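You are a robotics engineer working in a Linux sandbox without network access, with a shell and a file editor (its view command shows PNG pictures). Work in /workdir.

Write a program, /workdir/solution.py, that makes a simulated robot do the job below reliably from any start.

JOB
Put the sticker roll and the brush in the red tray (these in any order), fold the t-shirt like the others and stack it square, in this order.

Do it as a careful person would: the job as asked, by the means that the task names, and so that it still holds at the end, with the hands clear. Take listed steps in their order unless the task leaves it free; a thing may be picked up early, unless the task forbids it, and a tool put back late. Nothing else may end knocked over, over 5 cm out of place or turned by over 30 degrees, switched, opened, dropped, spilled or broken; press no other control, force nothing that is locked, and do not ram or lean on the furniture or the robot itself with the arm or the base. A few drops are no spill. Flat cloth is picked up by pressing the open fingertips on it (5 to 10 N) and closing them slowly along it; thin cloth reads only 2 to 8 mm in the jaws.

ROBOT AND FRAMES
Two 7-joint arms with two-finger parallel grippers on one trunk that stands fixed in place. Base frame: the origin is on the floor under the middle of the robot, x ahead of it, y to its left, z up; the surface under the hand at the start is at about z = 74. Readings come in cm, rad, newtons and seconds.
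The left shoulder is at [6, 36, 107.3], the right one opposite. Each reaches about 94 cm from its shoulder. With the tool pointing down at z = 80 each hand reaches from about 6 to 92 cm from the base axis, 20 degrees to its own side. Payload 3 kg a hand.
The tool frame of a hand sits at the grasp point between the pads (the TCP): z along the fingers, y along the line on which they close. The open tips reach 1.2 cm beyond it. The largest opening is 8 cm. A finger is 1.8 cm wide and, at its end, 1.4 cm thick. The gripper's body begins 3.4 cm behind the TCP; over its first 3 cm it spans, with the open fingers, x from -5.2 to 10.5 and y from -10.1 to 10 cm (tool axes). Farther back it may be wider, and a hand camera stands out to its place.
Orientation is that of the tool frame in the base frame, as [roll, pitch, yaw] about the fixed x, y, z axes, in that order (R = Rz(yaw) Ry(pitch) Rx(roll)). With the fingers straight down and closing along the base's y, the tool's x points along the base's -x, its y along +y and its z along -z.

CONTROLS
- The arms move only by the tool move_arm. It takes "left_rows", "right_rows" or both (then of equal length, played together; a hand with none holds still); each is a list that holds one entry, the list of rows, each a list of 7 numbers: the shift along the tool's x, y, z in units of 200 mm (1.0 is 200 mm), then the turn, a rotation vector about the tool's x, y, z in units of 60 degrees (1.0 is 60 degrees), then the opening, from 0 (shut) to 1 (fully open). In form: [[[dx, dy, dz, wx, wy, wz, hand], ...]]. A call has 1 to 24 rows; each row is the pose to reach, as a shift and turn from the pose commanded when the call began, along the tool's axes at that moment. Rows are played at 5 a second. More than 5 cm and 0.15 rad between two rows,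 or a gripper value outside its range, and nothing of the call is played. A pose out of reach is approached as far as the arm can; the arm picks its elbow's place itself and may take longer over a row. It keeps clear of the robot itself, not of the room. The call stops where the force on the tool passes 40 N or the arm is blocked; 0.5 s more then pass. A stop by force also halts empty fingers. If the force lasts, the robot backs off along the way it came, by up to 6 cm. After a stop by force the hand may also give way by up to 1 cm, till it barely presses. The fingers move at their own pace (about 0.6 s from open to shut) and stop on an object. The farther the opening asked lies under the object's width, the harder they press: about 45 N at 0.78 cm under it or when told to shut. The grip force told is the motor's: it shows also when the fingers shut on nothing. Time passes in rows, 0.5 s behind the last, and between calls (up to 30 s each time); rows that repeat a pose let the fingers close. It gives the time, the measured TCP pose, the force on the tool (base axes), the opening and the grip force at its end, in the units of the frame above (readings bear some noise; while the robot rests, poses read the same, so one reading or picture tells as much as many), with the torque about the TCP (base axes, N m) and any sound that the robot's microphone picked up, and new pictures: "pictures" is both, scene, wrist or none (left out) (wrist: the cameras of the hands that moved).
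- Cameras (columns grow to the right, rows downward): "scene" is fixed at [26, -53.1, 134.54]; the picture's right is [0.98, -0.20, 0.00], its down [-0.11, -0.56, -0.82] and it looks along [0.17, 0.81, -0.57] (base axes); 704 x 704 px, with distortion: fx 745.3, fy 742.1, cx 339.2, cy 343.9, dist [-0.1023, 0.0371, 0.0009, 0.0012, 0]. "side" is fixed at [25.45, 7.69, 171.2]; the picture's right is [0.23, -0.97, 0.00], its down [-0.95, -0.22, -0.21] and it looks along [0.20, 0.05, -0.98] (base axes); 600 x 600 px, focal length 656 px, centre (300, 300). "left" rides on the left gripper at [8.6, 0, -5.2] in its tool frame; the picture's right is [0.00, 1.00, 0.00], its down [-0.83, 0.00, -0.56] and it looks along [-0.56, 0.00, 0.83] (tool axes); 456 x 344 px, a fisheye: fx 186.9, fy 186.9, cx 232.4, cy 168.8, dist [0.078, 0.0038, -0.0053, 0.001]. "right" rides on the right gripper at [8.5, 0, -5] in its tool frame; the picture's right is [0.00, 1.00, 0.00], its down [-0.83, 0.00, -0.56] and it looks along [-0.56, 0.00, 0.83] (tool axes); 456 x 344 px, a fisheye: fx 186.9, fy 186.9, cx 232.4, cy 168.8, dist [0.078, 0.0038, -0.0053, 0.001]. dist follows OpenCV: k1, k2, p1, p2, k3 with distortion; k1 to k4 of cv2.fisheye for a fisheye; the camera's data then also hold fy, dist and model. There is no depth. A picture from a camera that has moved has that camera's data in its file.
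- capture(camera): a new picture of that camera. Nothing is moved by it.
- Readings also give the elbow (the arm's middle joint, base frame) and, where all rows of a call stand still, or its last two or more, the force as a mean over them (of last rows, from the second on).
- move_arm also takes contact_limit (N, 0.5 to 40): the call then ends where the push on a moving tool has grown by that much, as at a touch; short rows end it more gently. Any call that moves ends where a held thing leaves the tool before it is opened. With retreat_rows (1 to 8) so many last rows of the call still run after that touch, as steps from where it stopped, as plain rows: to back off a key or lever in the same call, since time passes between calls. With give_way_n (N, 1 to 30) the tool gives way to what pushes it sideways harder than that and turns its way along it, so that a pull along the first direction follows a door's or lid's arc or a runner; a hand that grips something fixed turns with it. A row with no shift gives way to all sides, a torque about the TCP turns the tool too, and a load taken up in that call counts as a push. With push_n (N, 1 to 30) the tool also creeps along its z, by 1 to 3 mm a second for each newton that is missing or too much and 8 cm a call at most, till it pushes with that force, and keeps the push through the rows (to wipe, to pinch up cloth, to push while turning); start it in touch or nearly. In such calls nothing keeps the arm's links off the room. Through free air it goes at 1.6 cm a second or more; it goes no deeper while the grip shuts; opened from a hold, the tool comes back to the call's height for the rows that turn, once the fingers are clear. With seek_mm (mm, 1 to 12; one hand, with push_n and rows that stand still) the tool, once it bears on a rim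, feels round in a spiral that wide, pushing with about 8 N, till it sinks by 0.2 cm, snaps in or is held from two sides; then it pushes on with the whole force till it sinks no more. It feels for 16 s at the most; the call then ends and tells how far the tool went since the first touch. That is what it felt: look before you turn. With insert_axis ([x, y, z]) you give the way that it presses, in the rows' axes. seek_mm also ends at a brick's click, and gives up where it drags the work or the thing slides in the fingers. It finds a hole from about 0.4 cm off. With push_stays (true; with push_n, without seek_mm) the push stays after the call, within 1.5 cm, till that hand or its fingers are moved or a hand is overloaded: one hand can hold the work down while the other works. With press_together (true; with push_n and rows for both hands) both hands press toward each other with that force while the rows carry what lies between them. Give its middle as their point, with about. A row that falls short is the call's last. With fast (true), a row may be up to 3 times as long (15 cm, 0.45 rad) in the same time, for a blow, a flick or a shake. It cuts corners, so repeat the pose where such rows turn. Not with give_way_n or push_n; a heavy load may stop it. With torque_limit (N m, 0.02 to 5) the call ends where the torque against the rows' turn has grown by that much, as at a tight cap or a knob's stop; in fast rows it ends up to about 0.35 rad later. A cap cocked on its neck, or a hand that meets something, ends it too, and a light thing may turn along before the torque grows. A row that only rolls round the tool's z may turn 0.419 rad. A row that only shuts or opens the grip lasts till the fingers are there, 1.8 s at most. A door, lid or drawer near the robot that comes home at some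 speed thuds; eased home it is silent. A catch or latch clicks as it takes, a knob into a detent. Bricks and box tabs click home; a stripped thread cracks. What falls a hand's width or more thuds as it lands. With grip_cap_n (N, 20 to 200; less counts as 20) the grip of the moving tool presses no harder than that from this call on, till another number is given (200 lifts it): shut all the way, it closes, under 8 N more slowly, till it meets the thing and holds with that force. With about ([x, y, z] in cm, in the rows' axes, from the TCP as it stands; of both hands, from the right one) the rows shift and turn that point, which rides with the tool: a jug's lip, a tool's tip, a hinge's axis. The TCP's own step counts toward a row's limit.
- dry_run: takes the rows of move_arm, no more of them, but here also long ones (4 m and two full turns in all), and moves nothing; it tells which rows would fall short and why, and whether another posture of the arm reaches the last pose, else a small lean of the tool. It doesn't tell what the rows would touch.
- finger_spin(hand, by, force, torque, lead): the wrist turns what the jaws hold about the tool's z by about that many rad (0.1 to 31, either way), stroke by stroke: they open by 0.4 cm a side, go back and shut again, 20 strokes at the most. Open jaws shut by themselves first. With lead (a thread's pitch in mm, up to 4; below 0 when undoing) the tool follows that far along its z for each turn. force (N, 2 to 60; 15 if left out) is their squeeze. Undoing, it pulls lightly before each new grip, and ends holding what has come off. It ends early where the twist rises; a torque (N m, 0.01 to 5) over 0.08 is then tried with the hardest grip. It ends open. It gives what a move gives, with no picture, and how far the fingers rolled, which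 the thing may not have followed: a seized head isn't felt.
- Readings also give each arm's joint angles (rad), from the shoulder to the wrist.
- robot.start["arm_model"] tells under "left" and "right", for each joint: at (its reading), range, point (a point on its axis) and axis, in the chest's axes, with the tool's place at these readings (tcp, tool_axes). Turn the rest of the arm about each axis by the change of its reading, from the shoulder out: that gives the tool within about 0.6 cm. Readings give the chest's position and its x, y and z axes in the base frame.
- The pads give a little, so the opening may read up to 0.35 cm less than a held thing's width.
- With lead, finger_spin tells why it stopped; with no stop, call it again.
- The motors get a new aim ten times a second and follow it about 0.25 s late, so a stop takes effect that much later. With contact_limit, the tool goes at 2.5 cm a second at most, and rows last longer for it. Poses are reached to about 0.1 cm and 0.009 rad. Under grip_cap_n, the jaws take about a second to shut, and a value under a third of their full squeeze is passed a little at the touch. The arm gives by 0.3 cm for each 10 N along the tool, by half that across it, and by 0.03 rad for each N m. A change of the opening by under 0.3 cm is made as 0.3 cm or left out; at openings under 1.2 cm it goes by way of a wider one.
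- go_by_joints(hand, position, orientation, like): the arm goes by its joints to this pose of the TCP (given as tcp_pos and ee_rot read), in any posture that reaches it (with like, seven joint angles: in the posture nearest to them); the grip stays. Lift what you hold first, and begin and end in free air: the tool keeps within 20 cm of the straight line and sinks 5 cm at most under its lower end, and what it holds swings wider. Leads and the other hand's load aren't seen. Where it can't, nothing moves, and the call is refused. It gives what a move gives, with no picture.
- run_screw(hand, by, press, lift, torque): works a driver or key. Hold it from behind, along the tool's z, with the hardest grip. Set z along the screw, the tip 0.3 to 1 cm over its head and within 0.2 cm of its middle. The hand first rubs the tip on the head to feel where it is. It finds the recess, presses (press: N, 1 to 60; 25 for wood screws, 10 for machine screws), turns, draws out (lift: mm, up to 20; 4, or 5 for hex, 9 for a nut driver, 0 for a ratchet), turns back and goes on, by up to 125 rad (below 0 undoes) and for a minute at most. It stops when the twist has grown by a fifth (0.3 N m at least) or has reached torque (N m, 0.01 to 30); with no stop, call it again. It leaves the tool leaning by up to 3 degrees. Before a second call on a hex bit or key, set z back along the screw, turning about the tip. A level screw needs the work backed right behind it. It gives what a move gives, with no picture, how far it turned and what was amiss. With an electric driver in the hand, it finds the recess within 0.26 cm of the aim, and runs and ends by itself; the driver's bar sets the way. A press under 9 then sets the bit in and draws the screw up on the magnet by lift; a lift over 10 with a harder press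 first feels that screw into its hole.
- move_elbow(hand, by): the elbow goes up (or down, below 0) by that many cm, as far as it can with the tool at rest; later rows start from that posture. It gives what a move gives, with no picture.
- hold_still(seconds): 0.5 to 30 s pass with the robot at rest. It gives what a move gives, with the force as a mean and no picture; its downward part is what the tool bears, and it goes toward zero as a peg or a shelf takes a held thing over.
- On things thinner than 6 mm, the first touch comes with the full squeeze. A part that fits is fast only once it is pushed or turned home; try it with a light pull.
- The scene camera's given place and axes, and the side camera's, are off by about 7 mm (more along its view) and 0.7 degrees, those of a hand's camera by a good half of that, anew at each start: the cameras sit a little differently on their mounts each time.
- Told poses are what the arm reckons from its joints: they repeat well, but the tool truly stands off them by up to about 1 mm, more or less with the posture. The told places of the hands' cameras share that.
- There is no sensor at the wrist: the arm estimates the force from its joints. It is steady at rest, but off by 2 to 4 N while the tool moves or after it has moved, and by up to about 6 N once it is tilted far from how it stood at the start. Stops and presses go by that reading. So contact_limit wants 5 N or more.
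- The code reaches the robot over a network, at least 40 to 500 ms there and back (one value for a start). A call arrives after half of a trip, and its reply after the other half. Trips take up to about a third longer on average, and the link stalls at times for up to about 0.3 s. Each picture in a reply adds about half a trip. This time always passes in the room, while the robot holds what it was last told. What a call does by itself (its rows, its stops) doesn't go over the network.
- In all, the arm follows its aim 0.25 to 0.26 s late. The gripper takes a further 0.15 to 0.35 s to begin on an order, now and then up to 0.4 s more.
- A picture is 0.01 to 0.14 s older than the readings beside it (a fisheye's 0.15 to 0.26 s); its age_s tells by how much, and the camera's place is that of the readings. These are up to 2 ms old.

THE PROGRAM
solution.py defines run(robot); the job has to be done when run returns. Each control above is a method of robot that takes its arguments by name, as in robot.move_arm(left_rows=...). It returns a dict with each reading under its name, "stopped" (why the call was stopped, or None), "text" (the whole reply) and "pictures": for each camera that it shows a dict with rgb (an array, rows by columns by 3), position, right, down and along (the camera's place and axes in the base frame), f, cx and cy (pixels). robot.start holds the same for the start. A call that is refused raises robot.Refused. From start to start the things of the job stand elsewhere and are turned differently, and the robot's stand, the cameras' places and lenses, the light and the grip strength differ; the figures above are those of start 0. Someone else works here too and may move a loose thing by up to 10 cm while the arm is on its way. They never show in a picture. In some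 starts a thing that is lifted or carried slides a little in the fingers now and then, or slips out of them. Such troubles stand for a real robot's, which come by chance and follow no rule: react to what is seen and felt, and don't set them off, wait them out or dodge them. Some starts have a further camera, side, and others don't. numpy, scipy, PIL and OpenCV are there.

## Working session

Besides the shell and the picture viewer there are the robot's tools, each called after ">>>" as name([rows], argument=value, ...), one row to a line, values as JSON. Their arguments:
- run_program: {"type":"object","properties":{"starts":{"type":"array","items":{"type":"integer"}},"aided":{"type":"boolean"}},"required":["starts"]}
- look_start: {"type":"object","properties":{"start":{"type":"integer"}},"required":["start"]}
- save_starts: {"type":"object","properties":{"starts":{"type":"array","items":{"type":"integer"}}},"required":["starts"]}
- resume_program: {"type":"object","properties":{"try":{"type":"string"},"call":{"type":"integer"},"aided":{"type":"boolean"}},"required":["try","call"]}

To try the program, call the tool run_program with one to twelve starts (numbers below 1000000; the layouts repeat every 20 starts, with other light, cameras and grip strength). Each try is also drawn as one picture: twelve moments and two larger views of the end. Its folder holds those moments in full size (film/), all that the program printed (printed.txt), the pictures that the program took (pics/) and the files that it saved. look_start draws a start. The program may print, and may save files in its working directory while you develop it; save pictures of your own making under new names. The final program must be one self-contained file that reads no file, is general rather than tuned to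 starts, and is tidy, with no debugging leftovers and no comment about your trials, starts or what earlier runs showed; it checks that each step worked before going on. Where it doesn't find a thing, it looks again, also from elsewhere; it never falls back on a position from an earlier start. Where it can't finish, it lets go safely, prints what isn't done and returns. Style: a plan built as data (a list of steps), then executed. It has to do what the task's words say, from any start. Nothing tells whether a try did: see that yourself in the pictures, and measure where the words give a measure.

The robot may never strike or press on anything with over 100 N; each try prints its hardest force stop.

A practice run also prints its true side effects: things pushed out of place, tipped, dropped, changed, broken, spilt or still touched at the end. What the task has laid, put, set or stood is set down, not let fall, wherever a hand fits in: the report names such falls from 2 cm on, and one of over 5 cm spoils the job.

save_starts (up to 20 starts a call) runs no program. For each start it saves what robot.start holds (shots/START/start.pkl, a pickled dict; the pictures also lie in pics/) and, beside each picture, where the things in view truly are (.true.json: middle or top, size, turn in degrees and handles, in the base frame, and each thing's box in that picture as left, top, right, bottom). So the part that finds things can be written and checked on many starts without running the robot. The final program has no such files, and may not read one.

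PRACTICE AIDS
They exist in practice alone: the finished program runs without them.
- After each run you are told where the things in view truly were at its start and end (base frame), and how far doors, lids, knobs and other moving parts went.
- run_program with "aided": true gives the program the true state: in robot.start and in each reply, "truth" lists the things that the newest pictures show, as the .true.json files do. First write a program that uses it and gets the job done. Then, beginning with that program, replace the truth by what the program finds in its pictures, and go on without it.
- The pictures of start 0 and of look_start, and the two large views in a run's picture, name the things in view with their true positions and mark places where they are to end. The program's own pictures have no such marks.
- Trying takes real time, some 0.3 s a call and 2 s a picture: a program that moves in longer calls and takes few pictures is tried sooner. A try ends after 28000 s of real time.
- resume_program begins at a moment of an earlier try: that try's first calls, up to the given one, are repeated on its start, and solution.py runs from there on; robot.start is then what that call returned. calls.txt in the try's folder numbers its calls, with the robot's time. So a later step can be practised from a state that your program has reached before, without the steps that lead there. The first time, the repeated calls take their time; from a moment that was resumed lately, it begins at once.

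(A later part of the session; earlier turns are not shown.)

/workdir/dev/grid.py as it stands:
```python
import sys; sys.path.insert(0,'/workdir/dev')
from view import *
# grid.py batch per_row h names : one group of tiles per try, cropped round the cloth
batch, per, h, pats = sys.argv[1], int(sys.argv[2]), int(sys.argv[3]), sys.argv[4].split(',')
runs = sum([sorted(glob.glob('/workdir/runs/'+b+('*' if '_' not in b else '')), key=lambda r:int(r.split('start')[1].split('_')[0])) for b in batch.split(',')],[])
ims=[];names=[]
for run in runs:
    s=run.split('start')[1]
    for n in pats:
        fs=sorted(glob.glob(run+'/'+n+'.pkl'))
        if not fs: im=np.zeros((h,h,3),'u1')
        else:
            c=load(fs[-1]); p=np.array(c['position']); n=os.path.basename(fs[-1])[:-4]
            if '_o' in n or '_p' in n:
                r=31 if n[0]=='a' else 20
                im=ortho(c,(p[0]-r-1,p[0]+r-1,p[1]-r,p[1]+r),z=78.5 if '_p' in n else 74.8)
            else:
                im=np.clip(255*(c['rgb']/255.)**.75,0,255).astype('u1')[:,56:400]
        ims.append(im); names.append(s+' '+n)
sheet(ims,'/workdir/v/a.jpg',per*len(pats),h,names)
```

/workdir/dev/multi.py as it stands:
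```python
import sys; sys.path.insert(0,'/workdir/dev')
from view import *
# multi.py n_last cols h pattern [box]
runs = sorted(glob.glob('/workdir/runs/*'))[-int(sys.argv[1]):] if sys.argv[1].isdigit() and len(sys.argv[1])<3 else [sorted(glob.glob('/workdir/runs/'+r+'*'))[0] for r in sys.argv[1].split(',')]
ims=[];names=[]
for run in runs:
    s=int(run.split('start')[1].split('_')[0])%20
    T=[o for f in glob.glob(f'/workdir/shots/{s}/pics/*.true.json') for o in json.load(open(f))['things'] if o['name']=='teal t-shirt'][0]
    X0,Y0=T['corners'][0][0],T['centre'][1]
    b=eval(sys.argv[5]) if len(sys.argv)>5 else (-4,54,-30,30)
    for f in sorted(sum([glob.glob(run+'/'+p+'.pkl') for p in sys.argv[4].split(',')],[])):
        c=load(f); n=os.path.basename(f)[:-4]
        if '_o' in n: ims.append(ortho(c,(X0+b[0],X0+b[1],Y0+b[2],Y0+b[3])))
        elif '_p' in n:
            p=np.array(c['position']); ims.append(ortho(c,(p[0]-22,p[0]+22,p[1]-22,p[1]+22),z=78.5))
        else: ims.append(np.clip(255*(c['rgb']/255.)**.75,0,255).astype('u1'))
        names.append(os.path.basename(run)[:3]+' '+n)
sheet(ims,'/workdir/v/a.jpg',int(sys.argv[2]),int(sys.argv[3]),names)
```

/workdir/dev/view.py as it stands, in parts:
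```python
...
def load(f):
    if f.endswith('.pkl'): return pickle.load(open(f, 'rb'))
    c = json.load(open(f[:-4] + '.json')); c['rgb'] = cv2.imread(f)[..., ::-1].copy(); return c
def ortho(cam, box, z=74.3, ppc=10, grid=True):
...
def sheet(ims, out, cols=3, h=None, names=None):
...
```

View /workdir/v/a.jpg

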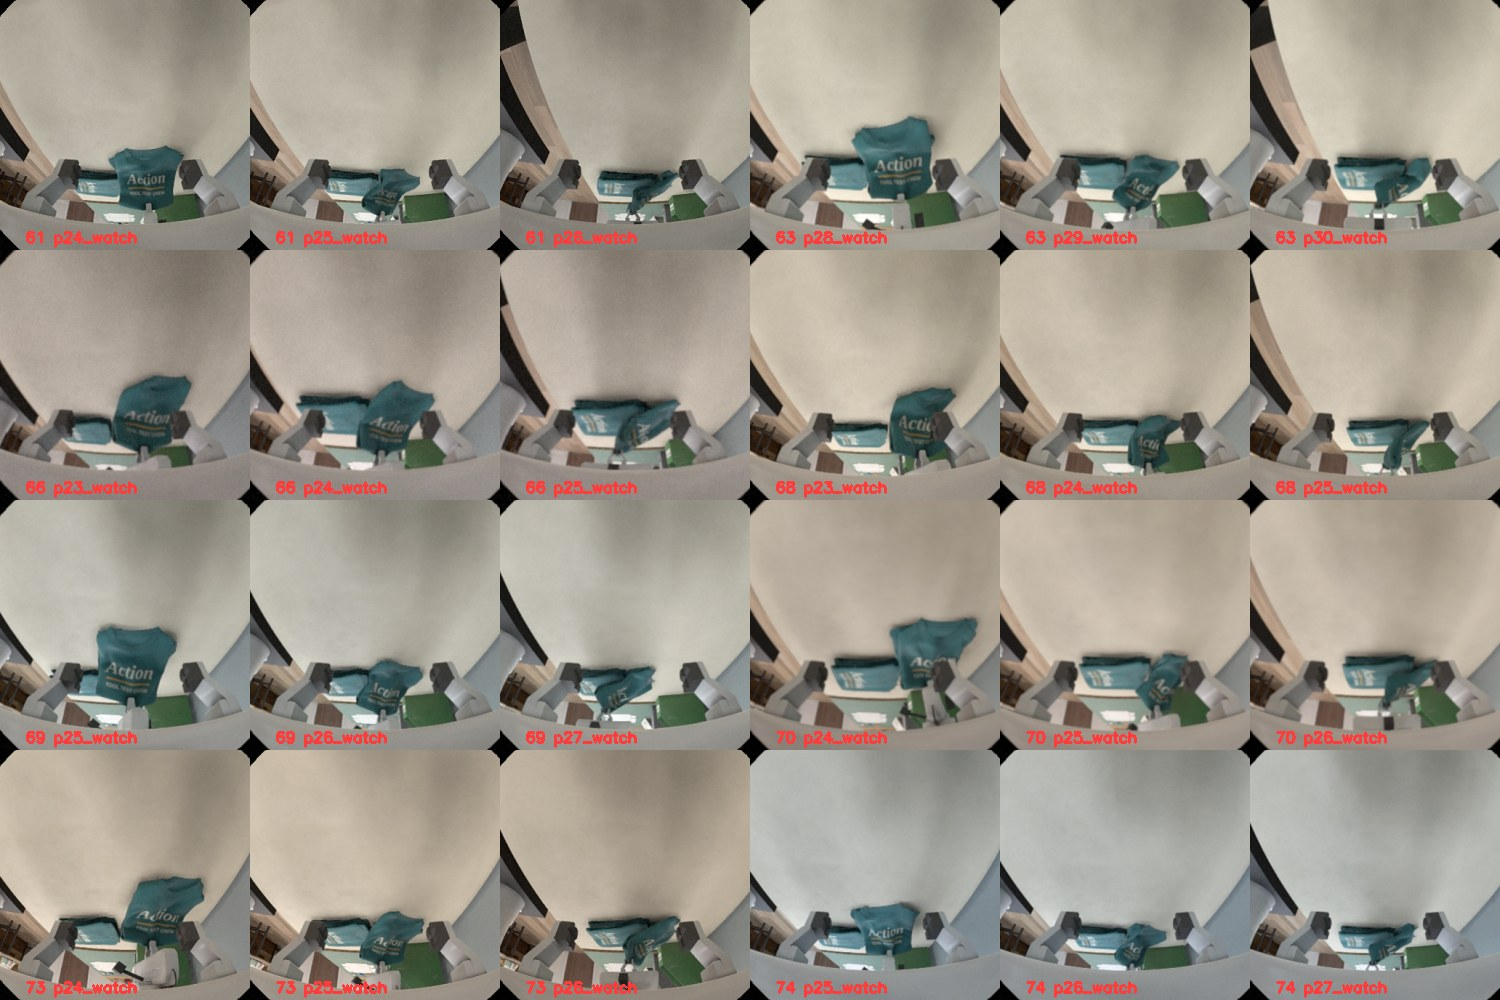

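```bash
cd /workdir; wc -l dev/*.py | tail -30; grep -n "^def \|^#" dev/cloth2.py dev/grid.py dev/e[5-9].py dev/multi.py | cut -c1-160; grep -n -i "side" dev/e[5-9].py dev/multi.py dev/grid.py dev/cloth2.py | cut -c1-220 | head -40
```

```text
  100 dev/base.py
  113 dev/cloth.py
  167 dev/cloth2.py
    5 dev/dbg.py
   15 dev/e1.py
   22 dev/e2.py
   35 dev/e3.py
   12 dev/e4.py
    5 dev/e4b.py
   22 dev/e5.py
   13 dev/e6.py
   39 dev/e7.py
   35 dev/e8.py
    6 dev/e9.py
   23 dev/fake.py
   83 dev/fake2.py
   20 dev/grid.py
   26 dev/hook.py
   23 dev/kin.py
   18 dev/multi.py
   25 dev/show.py
    3 dev/sig.py
    4 dev/sigs.py
   25 dev/t_vis.py
    3 dev/var.py
   36 dev/view.py
   70 dev/vis.py
  948 total
dev/cloth2.py:4:def v3(xy): return np.array([xy[0], xy[1], 0.0])
dev/cloth2.py:5:def heading(d): return np.degrees(np.arctan2(d[1], d[0]))
dev/cloth2.py:6:def leaned(h, xy, R):
dev/cloth2.py:13:def at(h, xy, z, R, o):
dev/cloth2.py:16:def eye(xy, z, yaw=0, pitch=28):
dev/cloth2.py:18:def tipped(R, out, deg): return Rot.from_rotvec(np.radians(deg) * np.cross(UP, v3(out))).as_matrix() @ R
dev/cloth2.py:20:def pinch(A, spots, push=7, thick=0.3, z=TABLE, lift=5, keep=1.0):
dev/cloth2.py:37:def held(A, hands=HANDS): print(" held", *[A.last[h + "_gripper_width"] for h in hands])
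dev/cloth2.py:38:def look(A, xy, name, z=118, **kw):
dev/cloth2.py:40:def let_go(A, dirs, o=3.4, sweep=3.0, rise=0.6):
dev/cloth2.py:44:def side_fold(A, f, half, q, sg, line, P, shift=0.0, ahead=0.0, bed=0.0):
dev/cloth2.py:62:def half_fold(A, f, half, p, P, collar=False):
dev/cloth2.py:84:def pack(A, c, deg, name):
dev/cloth2.py:93:def flip2(A, f, L, W, side, end):
dev/cloth2.py:109:def dubins(p0, a0, p1, a1, r, ds=1.0):
dev/cloth2.py:124:def one_hand(A, f, L, W, pile, P):
dev/cloth2.py:162:def spin(A, f, by):
dev/grid.py:3:# grid.py batch per_row h names : one group of tiles per try, cropped round the cloth
dev/e5.py:7:def run(robot):
dev/e6.py:1:def run(robot):
dev/e7.py:14:def run(robot):
dev/e8.py:15:def run(robot):
dev/e9.py:1:def run(robot):
dev/multi.py:3:# multi.py n_last cols h pattern [box]
dev/e5.py:13:    side_fold(A, f, half, f.local(p), 1, 11.2, P, shift=shift)
dev/e5.py:17:    side_fold(A, f, half, f.local(p), -1, 21.4 - (2 * h2 - half) + 0.4, P, bed=0.9)
dev/e7.py:29:    side_fold(A, f, half, f.local(p), 1, 11.0, P, shift=shift, ahead=ahead)
dev/e7.py:33:    side_fold(A, f, half, f.local(p), -1, 20.8 - (2 * h2 - half) + 0.3, dict(P, t=P["t2"]), bed=P.get("bed", 0.9))
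dev/e8.py:22:    side_fold(A, f, half, f.local(p), 1, 10.8, P, shift=shift, ahead=ahead)
dev/e8.py:26:    side_fold(A, f, half, f.local(p), -1, 20.8 - (2 * h2 - half) + 0.3, dict(P, t=.7), bed=0.9)
dev/cloth2.py:44:def side_fold(A, f, half, q, sg, line, P, shift=0.0, ahead=0.0, bed=0.0):
dev/cloth2.py:93:def flip2(A, f, L, W, side, end):
dev/cloth2.py:95:    if side:
dev/cloth2.py:106:    if side: A.move(left=(A.pos("left") + [0, 15, 6],), right=[at("right", A.pos("right")[:2] - [0, 5], 95, tool(a), 8) for a in (90, 30)])
```

```bash
cd /workdir; sed -n 84,167p dev/cloth2.py | cut -c1-260; echo; cat dev/e7.py dev/e8.py | cut -c1-330
```

```text
def pack(A, c, deg, name):
    """frame with u toward the collar"""
    left = at("left", (42, c[1] + 32), 95, tool(-30), 8)
    cam = look(A, np.asarray(c) + [3, 0], name, 110, left=left); p = cloth_near(cam, c, TABLE + 1.2)
    c, size, ang = cv2.minAreaRect(p.astype("f4")); ang = (ang - deg + 45) % 90 - 45 + deg
    f = Frame(c, ang); L, W = np.ptp(f.local(p), axis=0); print("pack", np.round(c, 1), round(ang, 1), round(L, 1), round(W, 1), "fill %.2f" % (area(p) / L / W))
    return f, L, W

LAY = ((0.03, 1.0), (.15, .92), (.3, .82), (.45, .69), (.6, .53), (.72, .38), (.83, .23), (.92, .1), (1, 0))
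def flip2(A, f, L, W, side, end):
    """two hands; end: where the held edge lands, along the way of the flip"""
    if side:
        n = f.M[1]; size = W; e = {"left": f.world([-L / 2 + 2.6, W / 2]), "right": f.world([L / 2 - 5, W / 2])}; R = {"left": tool(f.deg), "right": tool(f.deg + 180)}
        A.move(right=[at("right", e["right"] + [4, -8], 95, tool(f.deg + a), 4) for a in (90, 180)])
    else:
        n = -f.M[0]; size = L; e = {"left": f.world([-L / 2, W / 2 - 2.4]), "right": f.world([-L / 2, -W / 2 + 2.4])}; R = {"left": tool(f.deg - 90), "right": tool(f.deg + 90)}
        A.move(**{h: at(h, e[h], 92, R[h], 4) for h in HANDS})
    pinch(A, {h: (e[h], n, tipped(R[h], n, 5), 4.5, 3.6) for h in HANDS}, thick=0.9, push=8)
    Lh = size - 2.5; s0 = end - size
    way = [(3.6, 3), (3.6 + (s0 - 3.6) * .5, .6 * Lh), (s0, Lh + 2.5)] + [(s0 + (size - 2.4) * k, 1.9 + z * (Lh - 1)) for k, z in LAY]
    A.move(step=3, **{h: [at(h, e[h] - n * s, TABLE + z, R[h], 0) for s, z in way] for h in HANDS}); held(A)
    let_go(A, {h: -n for h in HANDS}, 4, 3.5, 1.2)
    if side: A.move(left=(A.pos("left") + [0, 15, 6],), right=[at("right", A.pos("right")[:2] - [0, 5], 95, tool(a), 8) for a in (90, 30)])
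    return (f.origin + n * size / 2) - n * (end - size / 2)

def dubins(p0, a0, p1, a1, r, ds=1.0):
    best = None
    for s0 in (1, -1):
        for s1 in (1, -1):
            c0, c1 = p0 + s0 * r * unit(a0 + 90), p1 + s1 * r * unit(a1 + 90); d = c1 - c0; D = np.linalg.norm(d)
            if s0 != s1 and D < 2 * r: continue
            a = heading(d) + (np.degrees(np.arcsin(2 * r / D)) * s0 if s0 != s1 else 0); run = D if s0 == s1 else np.sqrt(D * D - 4 * r * r)
            t0, t1 = s0 * ((s0 * (a - a0)) % 360), s1 * ((s1 * (a1 - a)) % 360); cost = np.radians(abs(t0) + abs(t1)) * r + run
            if best is None or cost < best[0]: best = (cost, s0, s1, c0, c1, t0, t1, run)
    cost, s0, s1, c0, c1, t0, t1, run = best; out = []
    for t in np.linspace(0, t0, int(abs(t0) / 6) + 2): out.append((c0 - s0 * r * unit(a0 + t + 90), a0 + t))
    for s in np.linspace(0, run, int(run / 2.5) + 2)[1:]: out.append((c0 - s0 * r * unit(a0 + t0 + 90) + s * unit(a0 + t0), a0 + t0))
    for t in np.linspace(0, t1, int(abs(t1) / 6) + 2)[1:]: out.append((c1 - s1 * r * unit(a0 + t0 + t + 90), a0 + t0 + t))
    return out

def one_hand(A, f, L, W, pile, P):
    """f: u toward the collar, as it lies"""
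    grip, flip, H = P["grip"], P.get("flip"), P.get("H"); op, depth = P.get("top", 4.5), P.get("tdepth", 3.4); top = TABLE + 4.0
    g = {"fold": (-L / 2, 0), "right": (0, -W / 2), "left": (0, W / 2), "corner": (-L / 2 + .4, -W / 2 + .4)}[grip]; g = np.array(g); size = 2 * np.linalg.norm(g)
    n = g / np.linalg.norm(g) @ f.M; e = f.world(g)
    out = Frame(pile.origin, pile.deg + P.get("reverse", 0)); g1 = g * [1, -1] if flip and grip == "left" else g
    n1 = g1 / np.linalg.norm(g1) @ out.M; e1 = out.world(g1)
    a0 = heading(-n if flip else n); a1 = heading(n1); total = (a1 - a0 - 60) % 360 + 60 - 360
    if total < -270: total += 360
    yaw0 = min((heading(n) + 90 + 180 * k for k in range(-2, 3)), key=lambda y: abs(y + total / 2 - 20))
    A.move(right=[at("right", e, 92, tool(yaw0 * k), op) for k in (.5, 1)])
    keep = P.get("keep", 1.0)
    pinch(A, {"right": (e, n, tipped(tool(yaw0), n, P.get("ttilt", 5)), op, depth)}, thick=0.9, push=8, keep=keep)
    p0 = A.pos("right")[:2]; stub = P.get("stub", 2.4); p1 = e1 - n1 * stub; Lh = size - 2.5
    if H is None:
        way = [at("right", p0 - n * Lh * k, TABLE + 1 + z, tool(yaw0), 0) for k, z in (((0.03, 4), (0.15, 0.5 * Lh), (0.45, 0.85 * Lh), (0.9, Lh + 2), (0.9, Lh + 6)) if flip else ((0, 3), (.1, .5 * Lh), (.4, Lh), (.4, Lh + 6)))]
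        over = P.get("over", 2.5); start = p1 - n1 * (Lh + over); here = p0 - n * Lh * (0.9 if flip else .4); Lv = Lh - P.get("less", 1)
        way += [at("right", here + (start - here) * k, top + Lv + 4, tool(yaw0 + total * k), 0) for k in np.linspace(0, 1, 7)[1:]]
        A.move(step=3, turn=0.14, right=way, hold=2); A.snap("right", "e2r")
        A.move(step=2.5, right=[at("right", start + (p1 - start) * k, top + 1.8 + z * Lv, tool(yaw0 + total), 0) for k, z in P.get("prof", LAY)])
    else:
        arm = P.get("arm", 15); way = []
        if flip:
            reach = 2 * size - 2.5 - 1.6 * H + 6
            way = [at("right", p0 - n * s, TABLE + 1 + H * np.sin(min(s / 12, 1) * np.pi / 2) ** .7, tool(yaw0), 0) for s in np.arange(2, reach, 2.5)]; p0 = p0 - n * reach
        fin = P.get("fin", 8)
        line = dubins(p0 - arm * unit(a0), a0, p1 - (arm + fin) * n1, a1, P.get("rad", 6)); line += [(line[-1][0] + n1 * s, line[-1][1]) for s in np.linspace(0, fin, 6)[1:]]
        pts = np.array([p + arm * unit(a) for p, a in line]); s = np.r_[0, np.cumsum(np.linalg.norm(np.diff(pts, axis=0), axis=1))]
        zs = np.minimum(TABLE + 1 + H * (1 if flip else np.minimum(0.3 + s / 8, 1)), top + 1.8 + (s[-1] - s) * 0.9)
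        way += [at("right", p, z, tool(yaw0 + a - a0), 0) for p, z, (_, a) in zip(pts, zs, line)]
        print(" far", pts[:, 0].max().round(), "turn", round(line[-1][1] - a0), round(total), end="")
        k = len(way) - 12
        A.move(step=3, turn=0.14, right=way[:k]); A.snap("right", "e2r"); A.move(step=2.5, turn=0.14, right=way[k:])
    held(A, ["right"])
    if P.get("spread"):
        A.move(step=1, right=(A.pos("right") - 0.8 * UP,)); A.move(right=[(None, None, k / 8) for k in range(1, 9)]); A.move(right=(A.pos("right") + 12 * UP,))
    else: let_go(A, {"right": n1}, 5, 3.5, 1.2)

def spin(A, f, by):
    y0 = 90.0
    A.move(right=[at("right", f.origin, z, tool(y0), 8) for z in (90, 78, 76, 75.4)])
    A.note(A.r.move_arm(right_rows=[[[0, 0, 0, 0, 0, 0, 1]] * 5], push_n=5))
    for _ in range(2): A.note(A.r.move_arm(right_rows=[[[0, 0, 0, 0, 0, -by / 2 / 60 * k / 12, 1] for k in range(1, 13)]], push_n=5))
    A.move(right=(A.pos("right") + 12 * UP,))

LOW = ((0, 1.0), (.12, .8), (.25, .6), (.4, .45), (.55, .35), (.7, .27), (.83, .2), (.92, .09), (1, 0))
VAR = {1: dict(top=8, tin=3.8, sh=0, t2=.7),
       4: dict(t2=.7, k=.95),
       5: dict(top=8, tin=6, t2=.8),
       6: dict(tin=1.2, ttilt=6, t2=.65, sweep=3),
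       15: dict(over=9, prof=LOW, t2=.55, bed=0),
       14: dict(top=8, tin=3.4, lean=15, t2=.65, bed=1.6),
       18: dict(mode="S", roll=12, top=7, t2=.7, bed=0.4),
       8: dict(mode="S", roll=17, top=7, t2=.65, k=.75),
       10: dict(mode="S", top=7, t2=.7, inset=2.4),
       0: dict(mode="U", roll=12, t2=.45),
       3: dict(mode="U", roll=17, t2=.7, op=2.0),
       16: dict(along=True, top=5, tin=1.6, sh=0, t2=.7, sweep=6, rise=.2)}
def run(robot):
    A = Arms(robot); P = VAR[which(robot)]
    cam = look(A, (48, -55), "0_p", 115); pile, size = find_pile(cam, (48, -60))
    cam = look(A, pile.origin, "0_p", 112); pile, size = find_pile(cam, pile.origin)
    if which(robot) in (1, 4):
        for uv in ((0, 0), (-9, 0), (8, 7)):
            A.move(right=[at("right", pile.world(uv), z, tool(0), 0) for z in (84, 79.5)], step=3)
            A.note(robot.move_arm(right_rows=[[[0] * 7] * 10], push_n=6)); print("pile top", uv, A.pos("right")[2] - 1.2)
            A.move(right=(A.pos("right") + [0, 0, 5],))
    cam = look(A, (60, -16), "a0_o", 120); p = cloth_near(cam, (55, -16)); f, half = hem_frame(p)
    way = unit(70)
    s = next((s for s in np.arange(0, 12, .5) if (f.origin + s * way)[1] > -14.5 and np.linalg.norm(f.world([2, -8]) + s * way - SHOULDER["right"]) > 30.5), 12)
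    if 0 < s < 4: s = 4
    ahead, shift = s * way
    if f.origin[0] > 32: ahead = 0
    side_fold(A, f, half, f.local(p), 1, 11.0, P, shift=shift, ahead=ahead)
    c = f.world([29 + ahead, shift]); park = at("left", f.world([8, 22 + shift]), 92, tool(0), 8)
    cam = look(A, c, "a1_o", 116, left=park); p = cloth_near(cam, c); f2, h2 = hem_frame(p)
    f0 = f; f = Frame(f2.world([0, half - h2]), f2.deg); print("one", round(ahead, 1), round(shift, 1), f0.local(f.origin).round(1), round(f2.deg, 1), round(2 * h2 - half, 1))
    side_fold(A, f, half, f.local(p), -1, 20.8 - (2 * h2 - half) + 0.3, dict(P, t=P["t2"]), bed=P.get("bed", 0.9))
    cam = look(A, c, "a2_o", 116, left=at("left", f.world([8, 16]), 92, tool(-60), 8)); p = cloth_near(cam, c); f, half = hem_frame(p); print("two", f.origin.round(1), round(f.deg, 1), round(2 * half, 1))
    P["xc"] = {"S": pile.world([0, 30])[0], "U": 0}.get(P.get("mode"), 52)
    c = half_fold(A, f, half, f.local(p), P)
    cam = look(A, c + [3, 0], "d_o", 110, left=((c[0] + 5, c[1] + 26, 90), tool(-90, -60), 1)); p = cloth_near(cam, c, TABLE + 1.2)
    carry(A, p, pile, f.deg, P)
    look(A, pile.origin + [2, 0], "f_p", 108)
LOW = ((0, 1.0), (.12, .8), (.25, .6), (.4, .45), (.55, .35), (.7, .27), (.83, .2), (.92, .09), (1, 0))
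ROLL = dict(grip="fold", top=8, tdepth=7.8, keep=0, ttilt=0, spread=1, stub=4, less=1.5)
VAR = {0: dict(grip="fold", flip=1, H=10),
       6: dict(grip="fold", flip=1, H=16, arm=11),
       3: dict(pre="y", grip="fold", H=9),
       1: dict(grip="fold", flip=1, top=5.5, tdepth=4.8, over=9, prof=LOW, stub=3),
       2: dict(grip="left", flip=1, H=10),
       8: dict(pre="x", grip="right", H=9),
       17: dict(pre="x", grip="corner", H=9, arm=18, tdepth=4),
       10: dict(ROLL, pre="y"),
       11: dict(ROLL, collar=1),
       13: dict(collar=1, pre="spin", grip="right", H=12, arm=12),
       19: dict(collar=1, grip="fold", H=13, arm=12),
       15: dict(collar=1, grip="left", reverse=180, H=7)}
def run(robot):
    A = Arms(robot); P = VAR[which(robot)]
    cam = look(A, (48, -55), "0_p", 115); pile, size = find_pile(cam, (48, -60))
    cam = look(A, pile.origin, "0_p", 112); pile, size = find_pile(cam, pile.origin)
    cam = look(A, (57, -16), "a0_o", 120); p = cloth_near(cam, (55, -16)); f, half = hem_frame(p)
    shift = np.clip(-14 - f.origin[1], 0, 12); ahead = 0
    if 0 < shift < 4: shift = 4
    side_fold(A, f, half, f.local(p), 1, 10.8, P, shift=shift, ahead=ahead)
    c = f.world([25 + ahead, shift]); park = at("left", f.world([8, 22 + shift]), 92, tool(0), 8)
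    cam = look(A, c, "a1_o", 116, left=park); p = cloth_near(cam, c); f2, h2 = hem_frame(p)
    f0 = f; f = Frame(f2.world([0, half - h2]), f2.deg)
    side_fold(A, f, half, f.local(p), -1, 20.8 - (2 * h2 - half) + 0.3, dict(P, t=.7), bed=0.9)
    cam = look(A, c, "a2_o", 116, left=at("left", f.world([8, 16]), 92, tool(-60), 8)); p = cloth_near(cam, c); f, half = hem_frame(p); print("two", f.origin.round(1), round(f.deg, 1), round(2 * half, 1))
    P["xc"] = pile.world([0, 30])[0] + (6 if P["grip"] == "corner" else 0) if P["grip"] != "fold" else 48
    c = half_fold(A, f, half, p, P, P.get("collar"))
    f, L, W = pack(A, c, f.deg + 180 * P.get("collar", 0), "d1_o")
    if P.get("pre") == "y": f, L, W = pack(A, flip2(A, f, L, W, False, 28), f.deg + 180, "d2_o")
    if P.get("pre") == "x": f, L, W = pack(A, flip2(A, f, L, W, True, 25), f.deg, "d2_o")
    if P.get("pre") == "spin": spin(A, f, -180); f, L, W = pack(A, f.origin, f.deg - 180, "d2_o")
    one_hand(A, f, L, W, pile, P)
    look(A, pile.origin + [2, 0], "f_p", 108)
```

```bash
cd /workdir; ls runs/009_start2 | tr '\n' ' '; cat > /tmp/s.py <<'E'
import sys; sys.path.insert(0,'/workdir/dev')
from view import *
ims=[];names=[]
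for s in (2,8,13,15,17,1,10,11):
    r='/workdir/runs/009_start%d'%s
    for n in ('e2r','f_p'):
        fs=glob.glob(r+'/*'+n+'*.pkl')
        if not fs: ims.append(np.zeros((300,300,3),'u1')); names.append(''); continue
        c=load(fs[0]); p=c['position']
        ims.append(ortho(c,(p[0]-20,p[0]+20,p[1]-20,p[1]+20),z=79,ppc=8) if n=='f_p' else np.clip(255*(c['rgb']/255.)**.75,0,255).astype('u1')[:,56:400]); names.append('%d %s'%(s,n))
sheet(ims,'/workdir/v/a.jpg',6,260,names)
E
python3 /tmp/s.py
```

```text
0_p.pkl a0_o.pkl a1_o.pkl a2_o.pkl c2_o.pkl calls.txt d1_o.pkl e2r.pkl f_p.pkl film film.png pics printed.txt solution.py 
```

View /workdir/v/a.jpg

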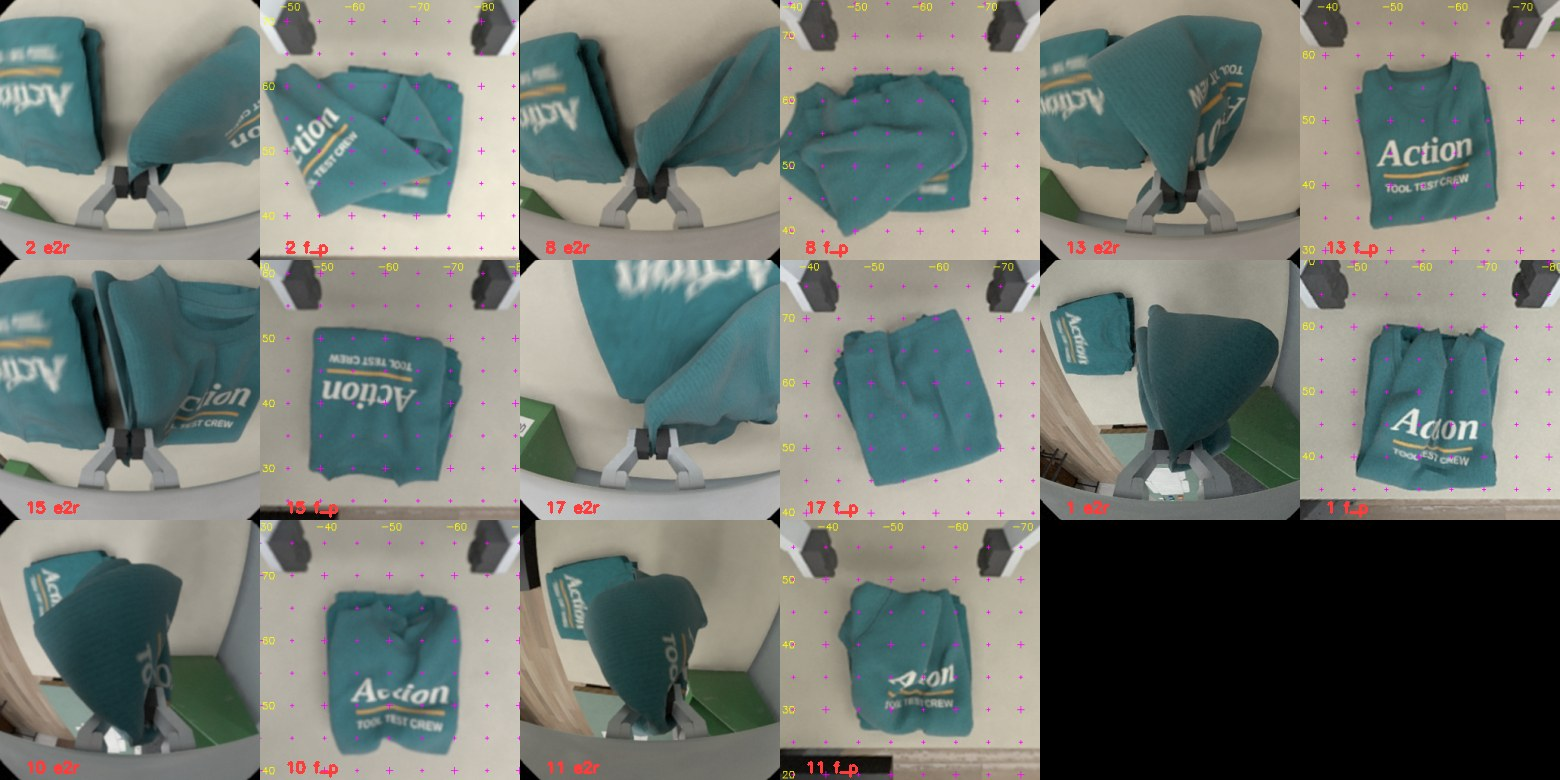

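```bash
cd /workdir; cut -c1-300 runs/009_start13/printed.txt | tail -8; python3 -c "
import cv2
a=cv2.imread('runs/009_start13/film.png'); cv2.imwrite('v/a.jpg',a[400:])"
```

```text
 pinch r z75.47 w0.36 l z75.48 w0.47; held 0.46 0.34
 pinch r z75.51 w0.33 l z75.55 w0.30; held 0.3 0.33
two [ 24.7 -11. ] -1.9 18.7
 pinch l z75.79 w0.25 r z75.65 w0.12; dragged 5.6 H 19 held 0.25 0.11
pack [ 42.5 -11.4] 182.5 24.9 19.6 fill 0.89
pack [42.2 -9.4] 15.3 25.0 19.3 fill 0.91
 pinch r z76.08 w0.69; far 47.0 turn -7 -7 held 0.68
```

View /workdir/v/a.jpg

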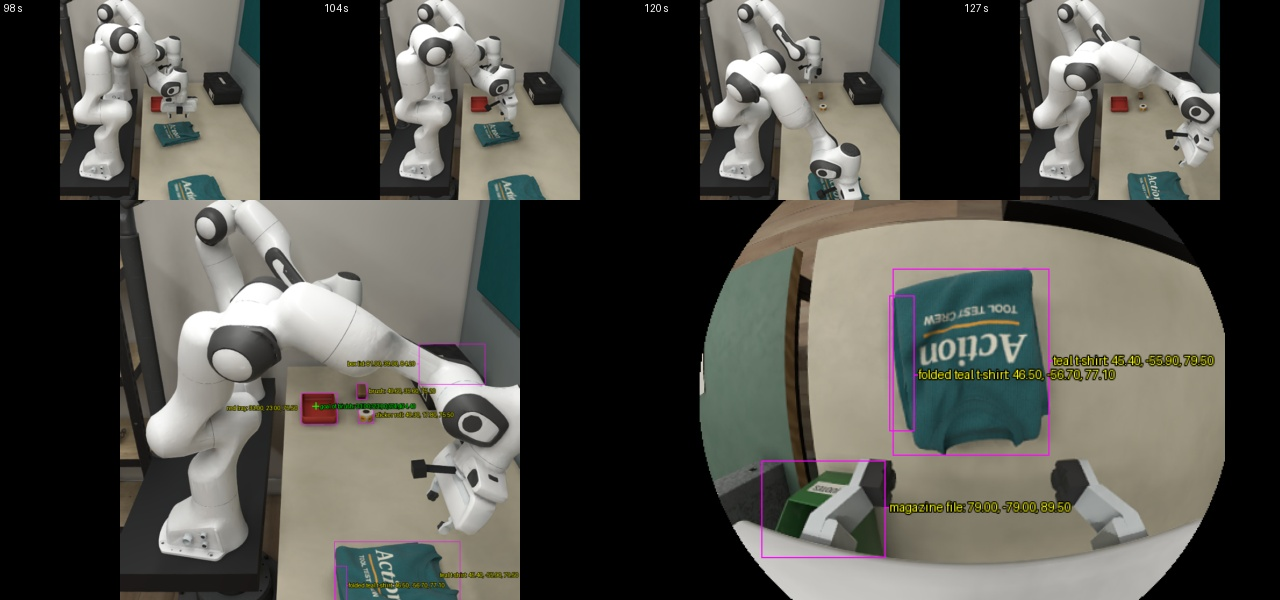

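```bash
cd /workdir; cat > /tmp/s.py <<'E'
import sys; sys.path.insert(0,'/workdir/dev')
from view import *
ims=[];names=[]
for s in (63,69,74,68,73,66):
    for f in sorted(glob.glob('/workdir/runs/012_start%d/p*_watch.pkl'%s)):
        c=load(f); im=np.clip(255*(c['rgb']/255.)**.7,0,255).astype('u1')[160:320,130:340][::-1,::-1]
        ims.append(im); names.append('%d'%s)
sheet(ims,'/workdir/v/a.jpg',6,200,names)
E
python3 /tmp/s.py
```

```text
(no output)
```

View /workdir/v/a.jpg

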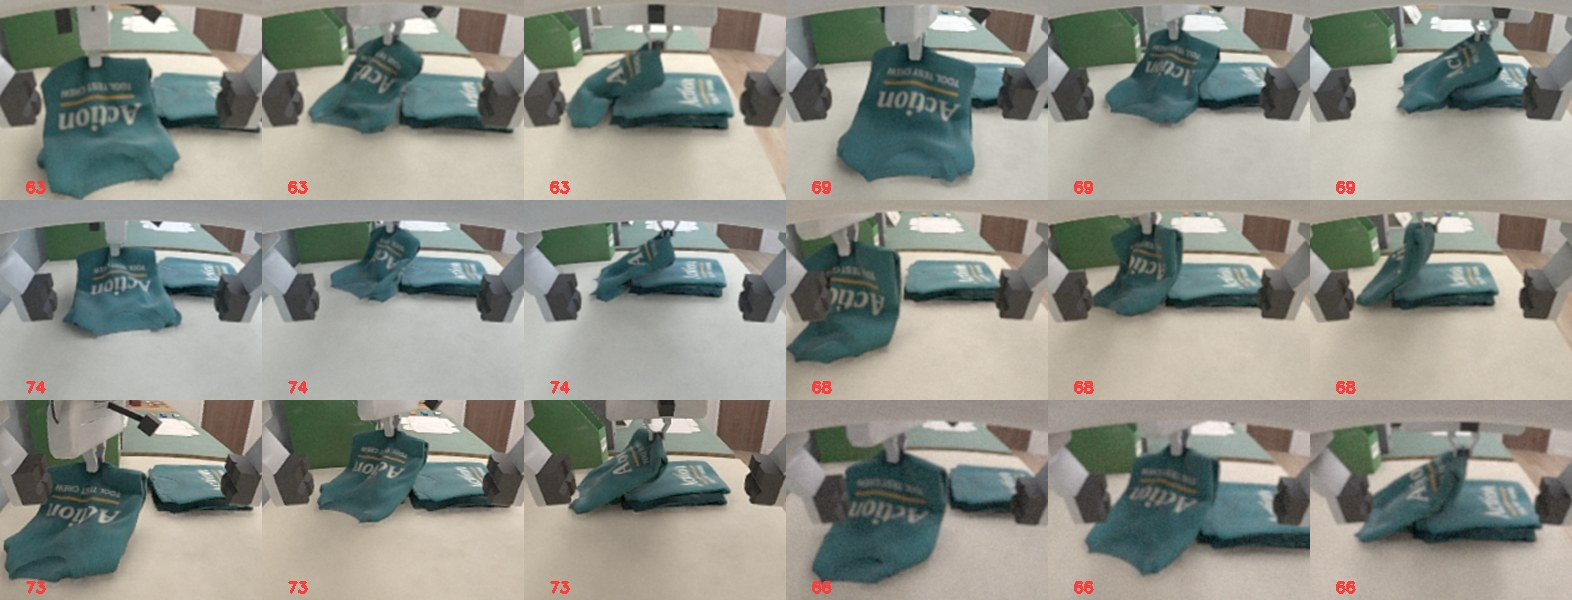

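```bash
cd /workdir; python3 - <<'E'
import pickle,numpy as np
L=pickle.load(open('runs/012_start72/log.pickle','rb'))
for n,r in L:
    if r['time_s']<86: print('%-12s %5.1f'%(n,r['time_s']),np.round(r['left_tcp_pos']).astype(int),'yaw %4d'%np.degrees(r['left_ee_rot'][2]),'elb',np.round(r['left_elbow']).astype(int),np.round(r['left_joint angles'],1),np.round(r['left_contact_force']).astype(int),(r['stopped'] or '')[:20])
import glob
for f in sorted(glob.glob('runs/012_*/log.pickle')):
    L=pickle.load(open(f,'rb')); e=np.array([r['left_elbow'] for n,r in L]); g=np.array([r['right_elbow'] for n,r in L])
    print(f[5:16],'L y',e[:,1].min().round(),e[:,1].max().round(),'z',e[:,2].min().round(),'R y',g[:,1].min().round(),g[:,1].max().round(),'z',g[:,2].min().round(),'elbow calls',sum(n.startswith('elbow') for n,r in L))
E
```

```text
travel         2.1 [ 63  20 111] yaw  179 elb [ 27  32 132] [0.2 0.5 0.1 1.3 0.1 1.9 0.3] [0 1 1] 
travel         6.6 [ 43   7 100] yaw   79 elb [ 13  30 139] [ 0.4  0.   0.4  2.2 -0.4  1.2 -0.7] [-1  1 -1] 
travel        10.9 [45 20 96] yaw -179 elb [ 16  33 138] [0.2 0.1 0.1 2.3 0.2 1.3 0.2] [0 3 1] 
travel        15.6 [45 20 95] yaw  179 elb [ 16  33 138] [0.2 0.1 0.1 2.3 0.2 1.3 0.2] [0 2 0] 
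travel        17.2 [38 13 94] yaw  179 elb [ 13  32 139] [ 0.3 -0.   0.2  2.4  0.3  1.2  0.4] [0 1 0] 
travel        19.5 [51 21 93] yaw  179 elb [ 21  33 136] [0.2 0.2 0.1 2.1 0.1 1.3 0.2] [0 1 1] 
travel        24.9 [46 20 84] yaw   60 elb [ 18  32 138] [ 0.2  0.1  0.1  2.6 -0.1  0.4 -1.7] [1 0 0] 
reach         26.1 [46 21 79] yaw   60 elb [ 22  31 135] [ 0.2  0.3  0.1  2.6 -0.1  0.2 -1.6] [0 0 1] 
pick_up       28.6 [46 21 76] yaw   60 elb [ 25  30 133] [ 0.3  0.4  0.1  2.6 -0.2  0.2 -1.6] [1 1 0] 
pick_up       31.9 [46 21 76] yaw   60 elb [ 25  30 133] [ 0.3  0.4  0.1  2.6 -0.2  0.2 -1.6] [1 1 0] 
reach         36.1 [33 10 80] yaw  178 elb [ 15  26 137] [ 0.9  0.2 -0.1  2.8  0.1  0.2  0.6] [1 0 0] 
set_down      39.6 [33 10 76] yaw  178 elb [ 18  22 135] [ 0.9  0.3 -0.1  2.7  0.2  0.1  0.6] [1 1 0] stopped in row 14 (l
set_down      41.6 [33 10 76] yaw  178 elb [ 17  23 135] [ 0.9  0.3 -0.1  2.7  0.2  0.1  0.6] [1 1 0] 
set_down      42.8 [33 10 82] yaw  178 elb [ 13  28 138] [ 1.   0.1 -0.2  2.8  0.1  0.2  0.7] [ 0  1 -1] 
travel        44.8 [38 13 94] yaw  179 elb [ 13  32 139] [ 1.   0.  -0.4  2.4  0.3  1.2  0.4] [1 2 0] 
travel        46.5 [38 10 94] yaw  179 elb [ 14  30 139] [ 1.   0.  -0.4  2.4  0.3  1.2  0.4] [1 1 0] 
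travel        48.2 [38 13 93] yaw -179 elb [ 13  32 139] [ 1.   0.  -0.4  2.4  0.3  1.2  0.4] [1 1 0] 
travel        50.5 [56 11 94] yaw -179 elb [ 24  23 132] [ 0.8  0.5 -0.5  1.7  0.4  1.4  0.2] [1 0 1] 
travel        54.1 [51 11 84] yaw  139 elb [ 19  24 135] [ 0.9  0.3 -0.4  2.3  0.3  0.5 -0.4] [1 1 0] 
reach         55.4 [51 11 79] yaw  140 elb [ 22  22 132] [ 0.9  0.5 -0.3  2.3  0.3  0.4 -0.4] [2 1 1] 
pick_up       57.9 [51 11 76] yaw  139 elb [ 23  21 130] [ 0.8  0.5 -0.2  2.3  0.4  0.3 -0.5] [1 1 1] 
pick_up       60.7 [51 11 76] yaw  139 elb [ 23  20 130] [ 0.8  0.5 -0.2  2.3  0.4  0.3 -0.5] [0 0 0] 
reach         63.3 [33 16 80] yaw  118 elb [ 14  28 138] [ 0.9  0.1 -0.2  2.9  0.2  0.2 -0.6] [2 1 0] 
set_down      66.8 [33 16 76] yaw  118 elb [ 18  24 135] [ 0.8  0.3 -0.   2.8  0.4  0.  -0.7] [2 1 0] stopped in row 14 (l
set_down      68.8 [33 16 77] yaw  118 elb [ 18  24 135] [ 0.8  0.3 -0.   2.8  0.4  0.  -0.7] [ 2  1 -1] 
set_down      70.0 [33 16 82] yaw  118 elb [ 13  30 139] [ 1.1  0.  -0.4  2.9  0.   0.2 -0.4] [0 1 0] 
travel        73.4 [38 13 94] yaw  179 elb [ 13  32 139] [ 0.9  0.  -0.4  2.4  0.3  1.2  0.4] [1 2 1] 
travel        75.1 [39 15 94] yaw -179 elb [ 13  32 139] [ 0.9 -0.  -0.4  2.4  0.2  1.2  0.3] [0 2 0] 
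travel        78.7 [42 27 98] yaw  152 elb [  3  42 139] [ 0.7 -0.4 -0.4  2.7 -0.2  0.9 -0. ] [1 2 0] stopped in row 9 (le
give_up       79.5 [42 27 98] yaw  152 elb [  3  42 139] [ 0.7 -0.4 -0.4  2.7 -0.2  0.9 -0. ] [1 2 0] 
give_up       80.3 [42 27 98] yaw  152 elb [  3  42 139] [ 0.7 -0.4 -0.4  2.7 -0.2  0.9 -0. ] [1 2 0] 
travel        81.6 [42 28 98] yaw  149 elb [  2  43 139] [ 0.7 -0.5 -0.5  2.7 -0.3  0.8 -0.1] [1 0 1] 
elbow left    82.8 [42 28 98] yaw  149 elb [  1  40 139] [ 0.4 -0.4 -0.2  2.8 -0.1  0.8 -0.2] [0 1 0] 
012_start60 L y 12.0 39.0 z 123.0 R y -46.0 -15.0 z 114.0 elbow calls 3
012_start61 L y 10.0 37.0 z 116.0 R y -56.0 -22.0 z 116.0 elbow calls 1
012_start63 L y 10.0 36.0 z 111.0 R y -42.0 -20.0 z 114.0 elbow calls 2
012_start65 L y 9.0 39.0 z 112.0 R y -44.0 -22.0 z 114.0 elbow calls 0
012_start66 L y 11.0 41.0 z 123.0 R y -51.0 -14.0 z 113.0 elbow calls 3
012_start68 L y 10.0 37.0 z 116.0 R y -42.0 -20.0 z 114.0 elbow calls 2
012_start69 L y 9.0 38.0 z 119.0 R y -50.0 -18.0 z 114.0 elbow calls 3
012_start70 L y 12.0 41.0 z 121.0 R y -41.0 -17.0 z 111.0 elbow calls 3
012_start72 L y 9.0 43.0 z 118.0 R y -53.0 -23.0 z 114.0 elbow calls 5
012_start73 L y 8.0 42.0 z 121.0 R y -42.0 -18.0 z 114.0 elbow calls 1
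012_start74 L y 9.0 38.0 z 119.0 R y -44.0 -22.0 z 114.0 elbow calls 3
012_start77 L y 10.0 37.0 z 117.0 R y -40.0 -18.0 z 113.0 elbow calls 1
```

```bash
cd /workdir; cat > /tmp/s.py <<'E'
import sys; sys.path.insert(0,'/workdir/dev')
from view import *
ims=[];names=[]
for s in (60,61,63,65,69,70,72,74,77,66,68,73):
    r='/workdir/runs/012_start%d/'%s
    f=(sorted(glob.glob(r+'p*_turn_over.pkl'))or sorted(glob.glob(r+'p*_stack.pkl')))[0]
    c=load(f); p=c['position']; im=ortho(c,(p[0]+1,p[0]+17,p[1]-14,p[1]+14),z=75,ppc=14,grid=False)
    g=cv2.createCLAHE(3,(2,2)).apply(im[...,1]); ims.append(np.dstack([g]*3)); names.append('%d'%s)
sheet(ims,'/workdir/v/a.jpg',4,None,names)
E
python3 /tmp/s.py; python3 dev/show.py 012 6 250 bring_within_reach#0:30; cp v/a.jpg v/b.jpg; python3 /tmp/s.py
```

```text
(no output)
```

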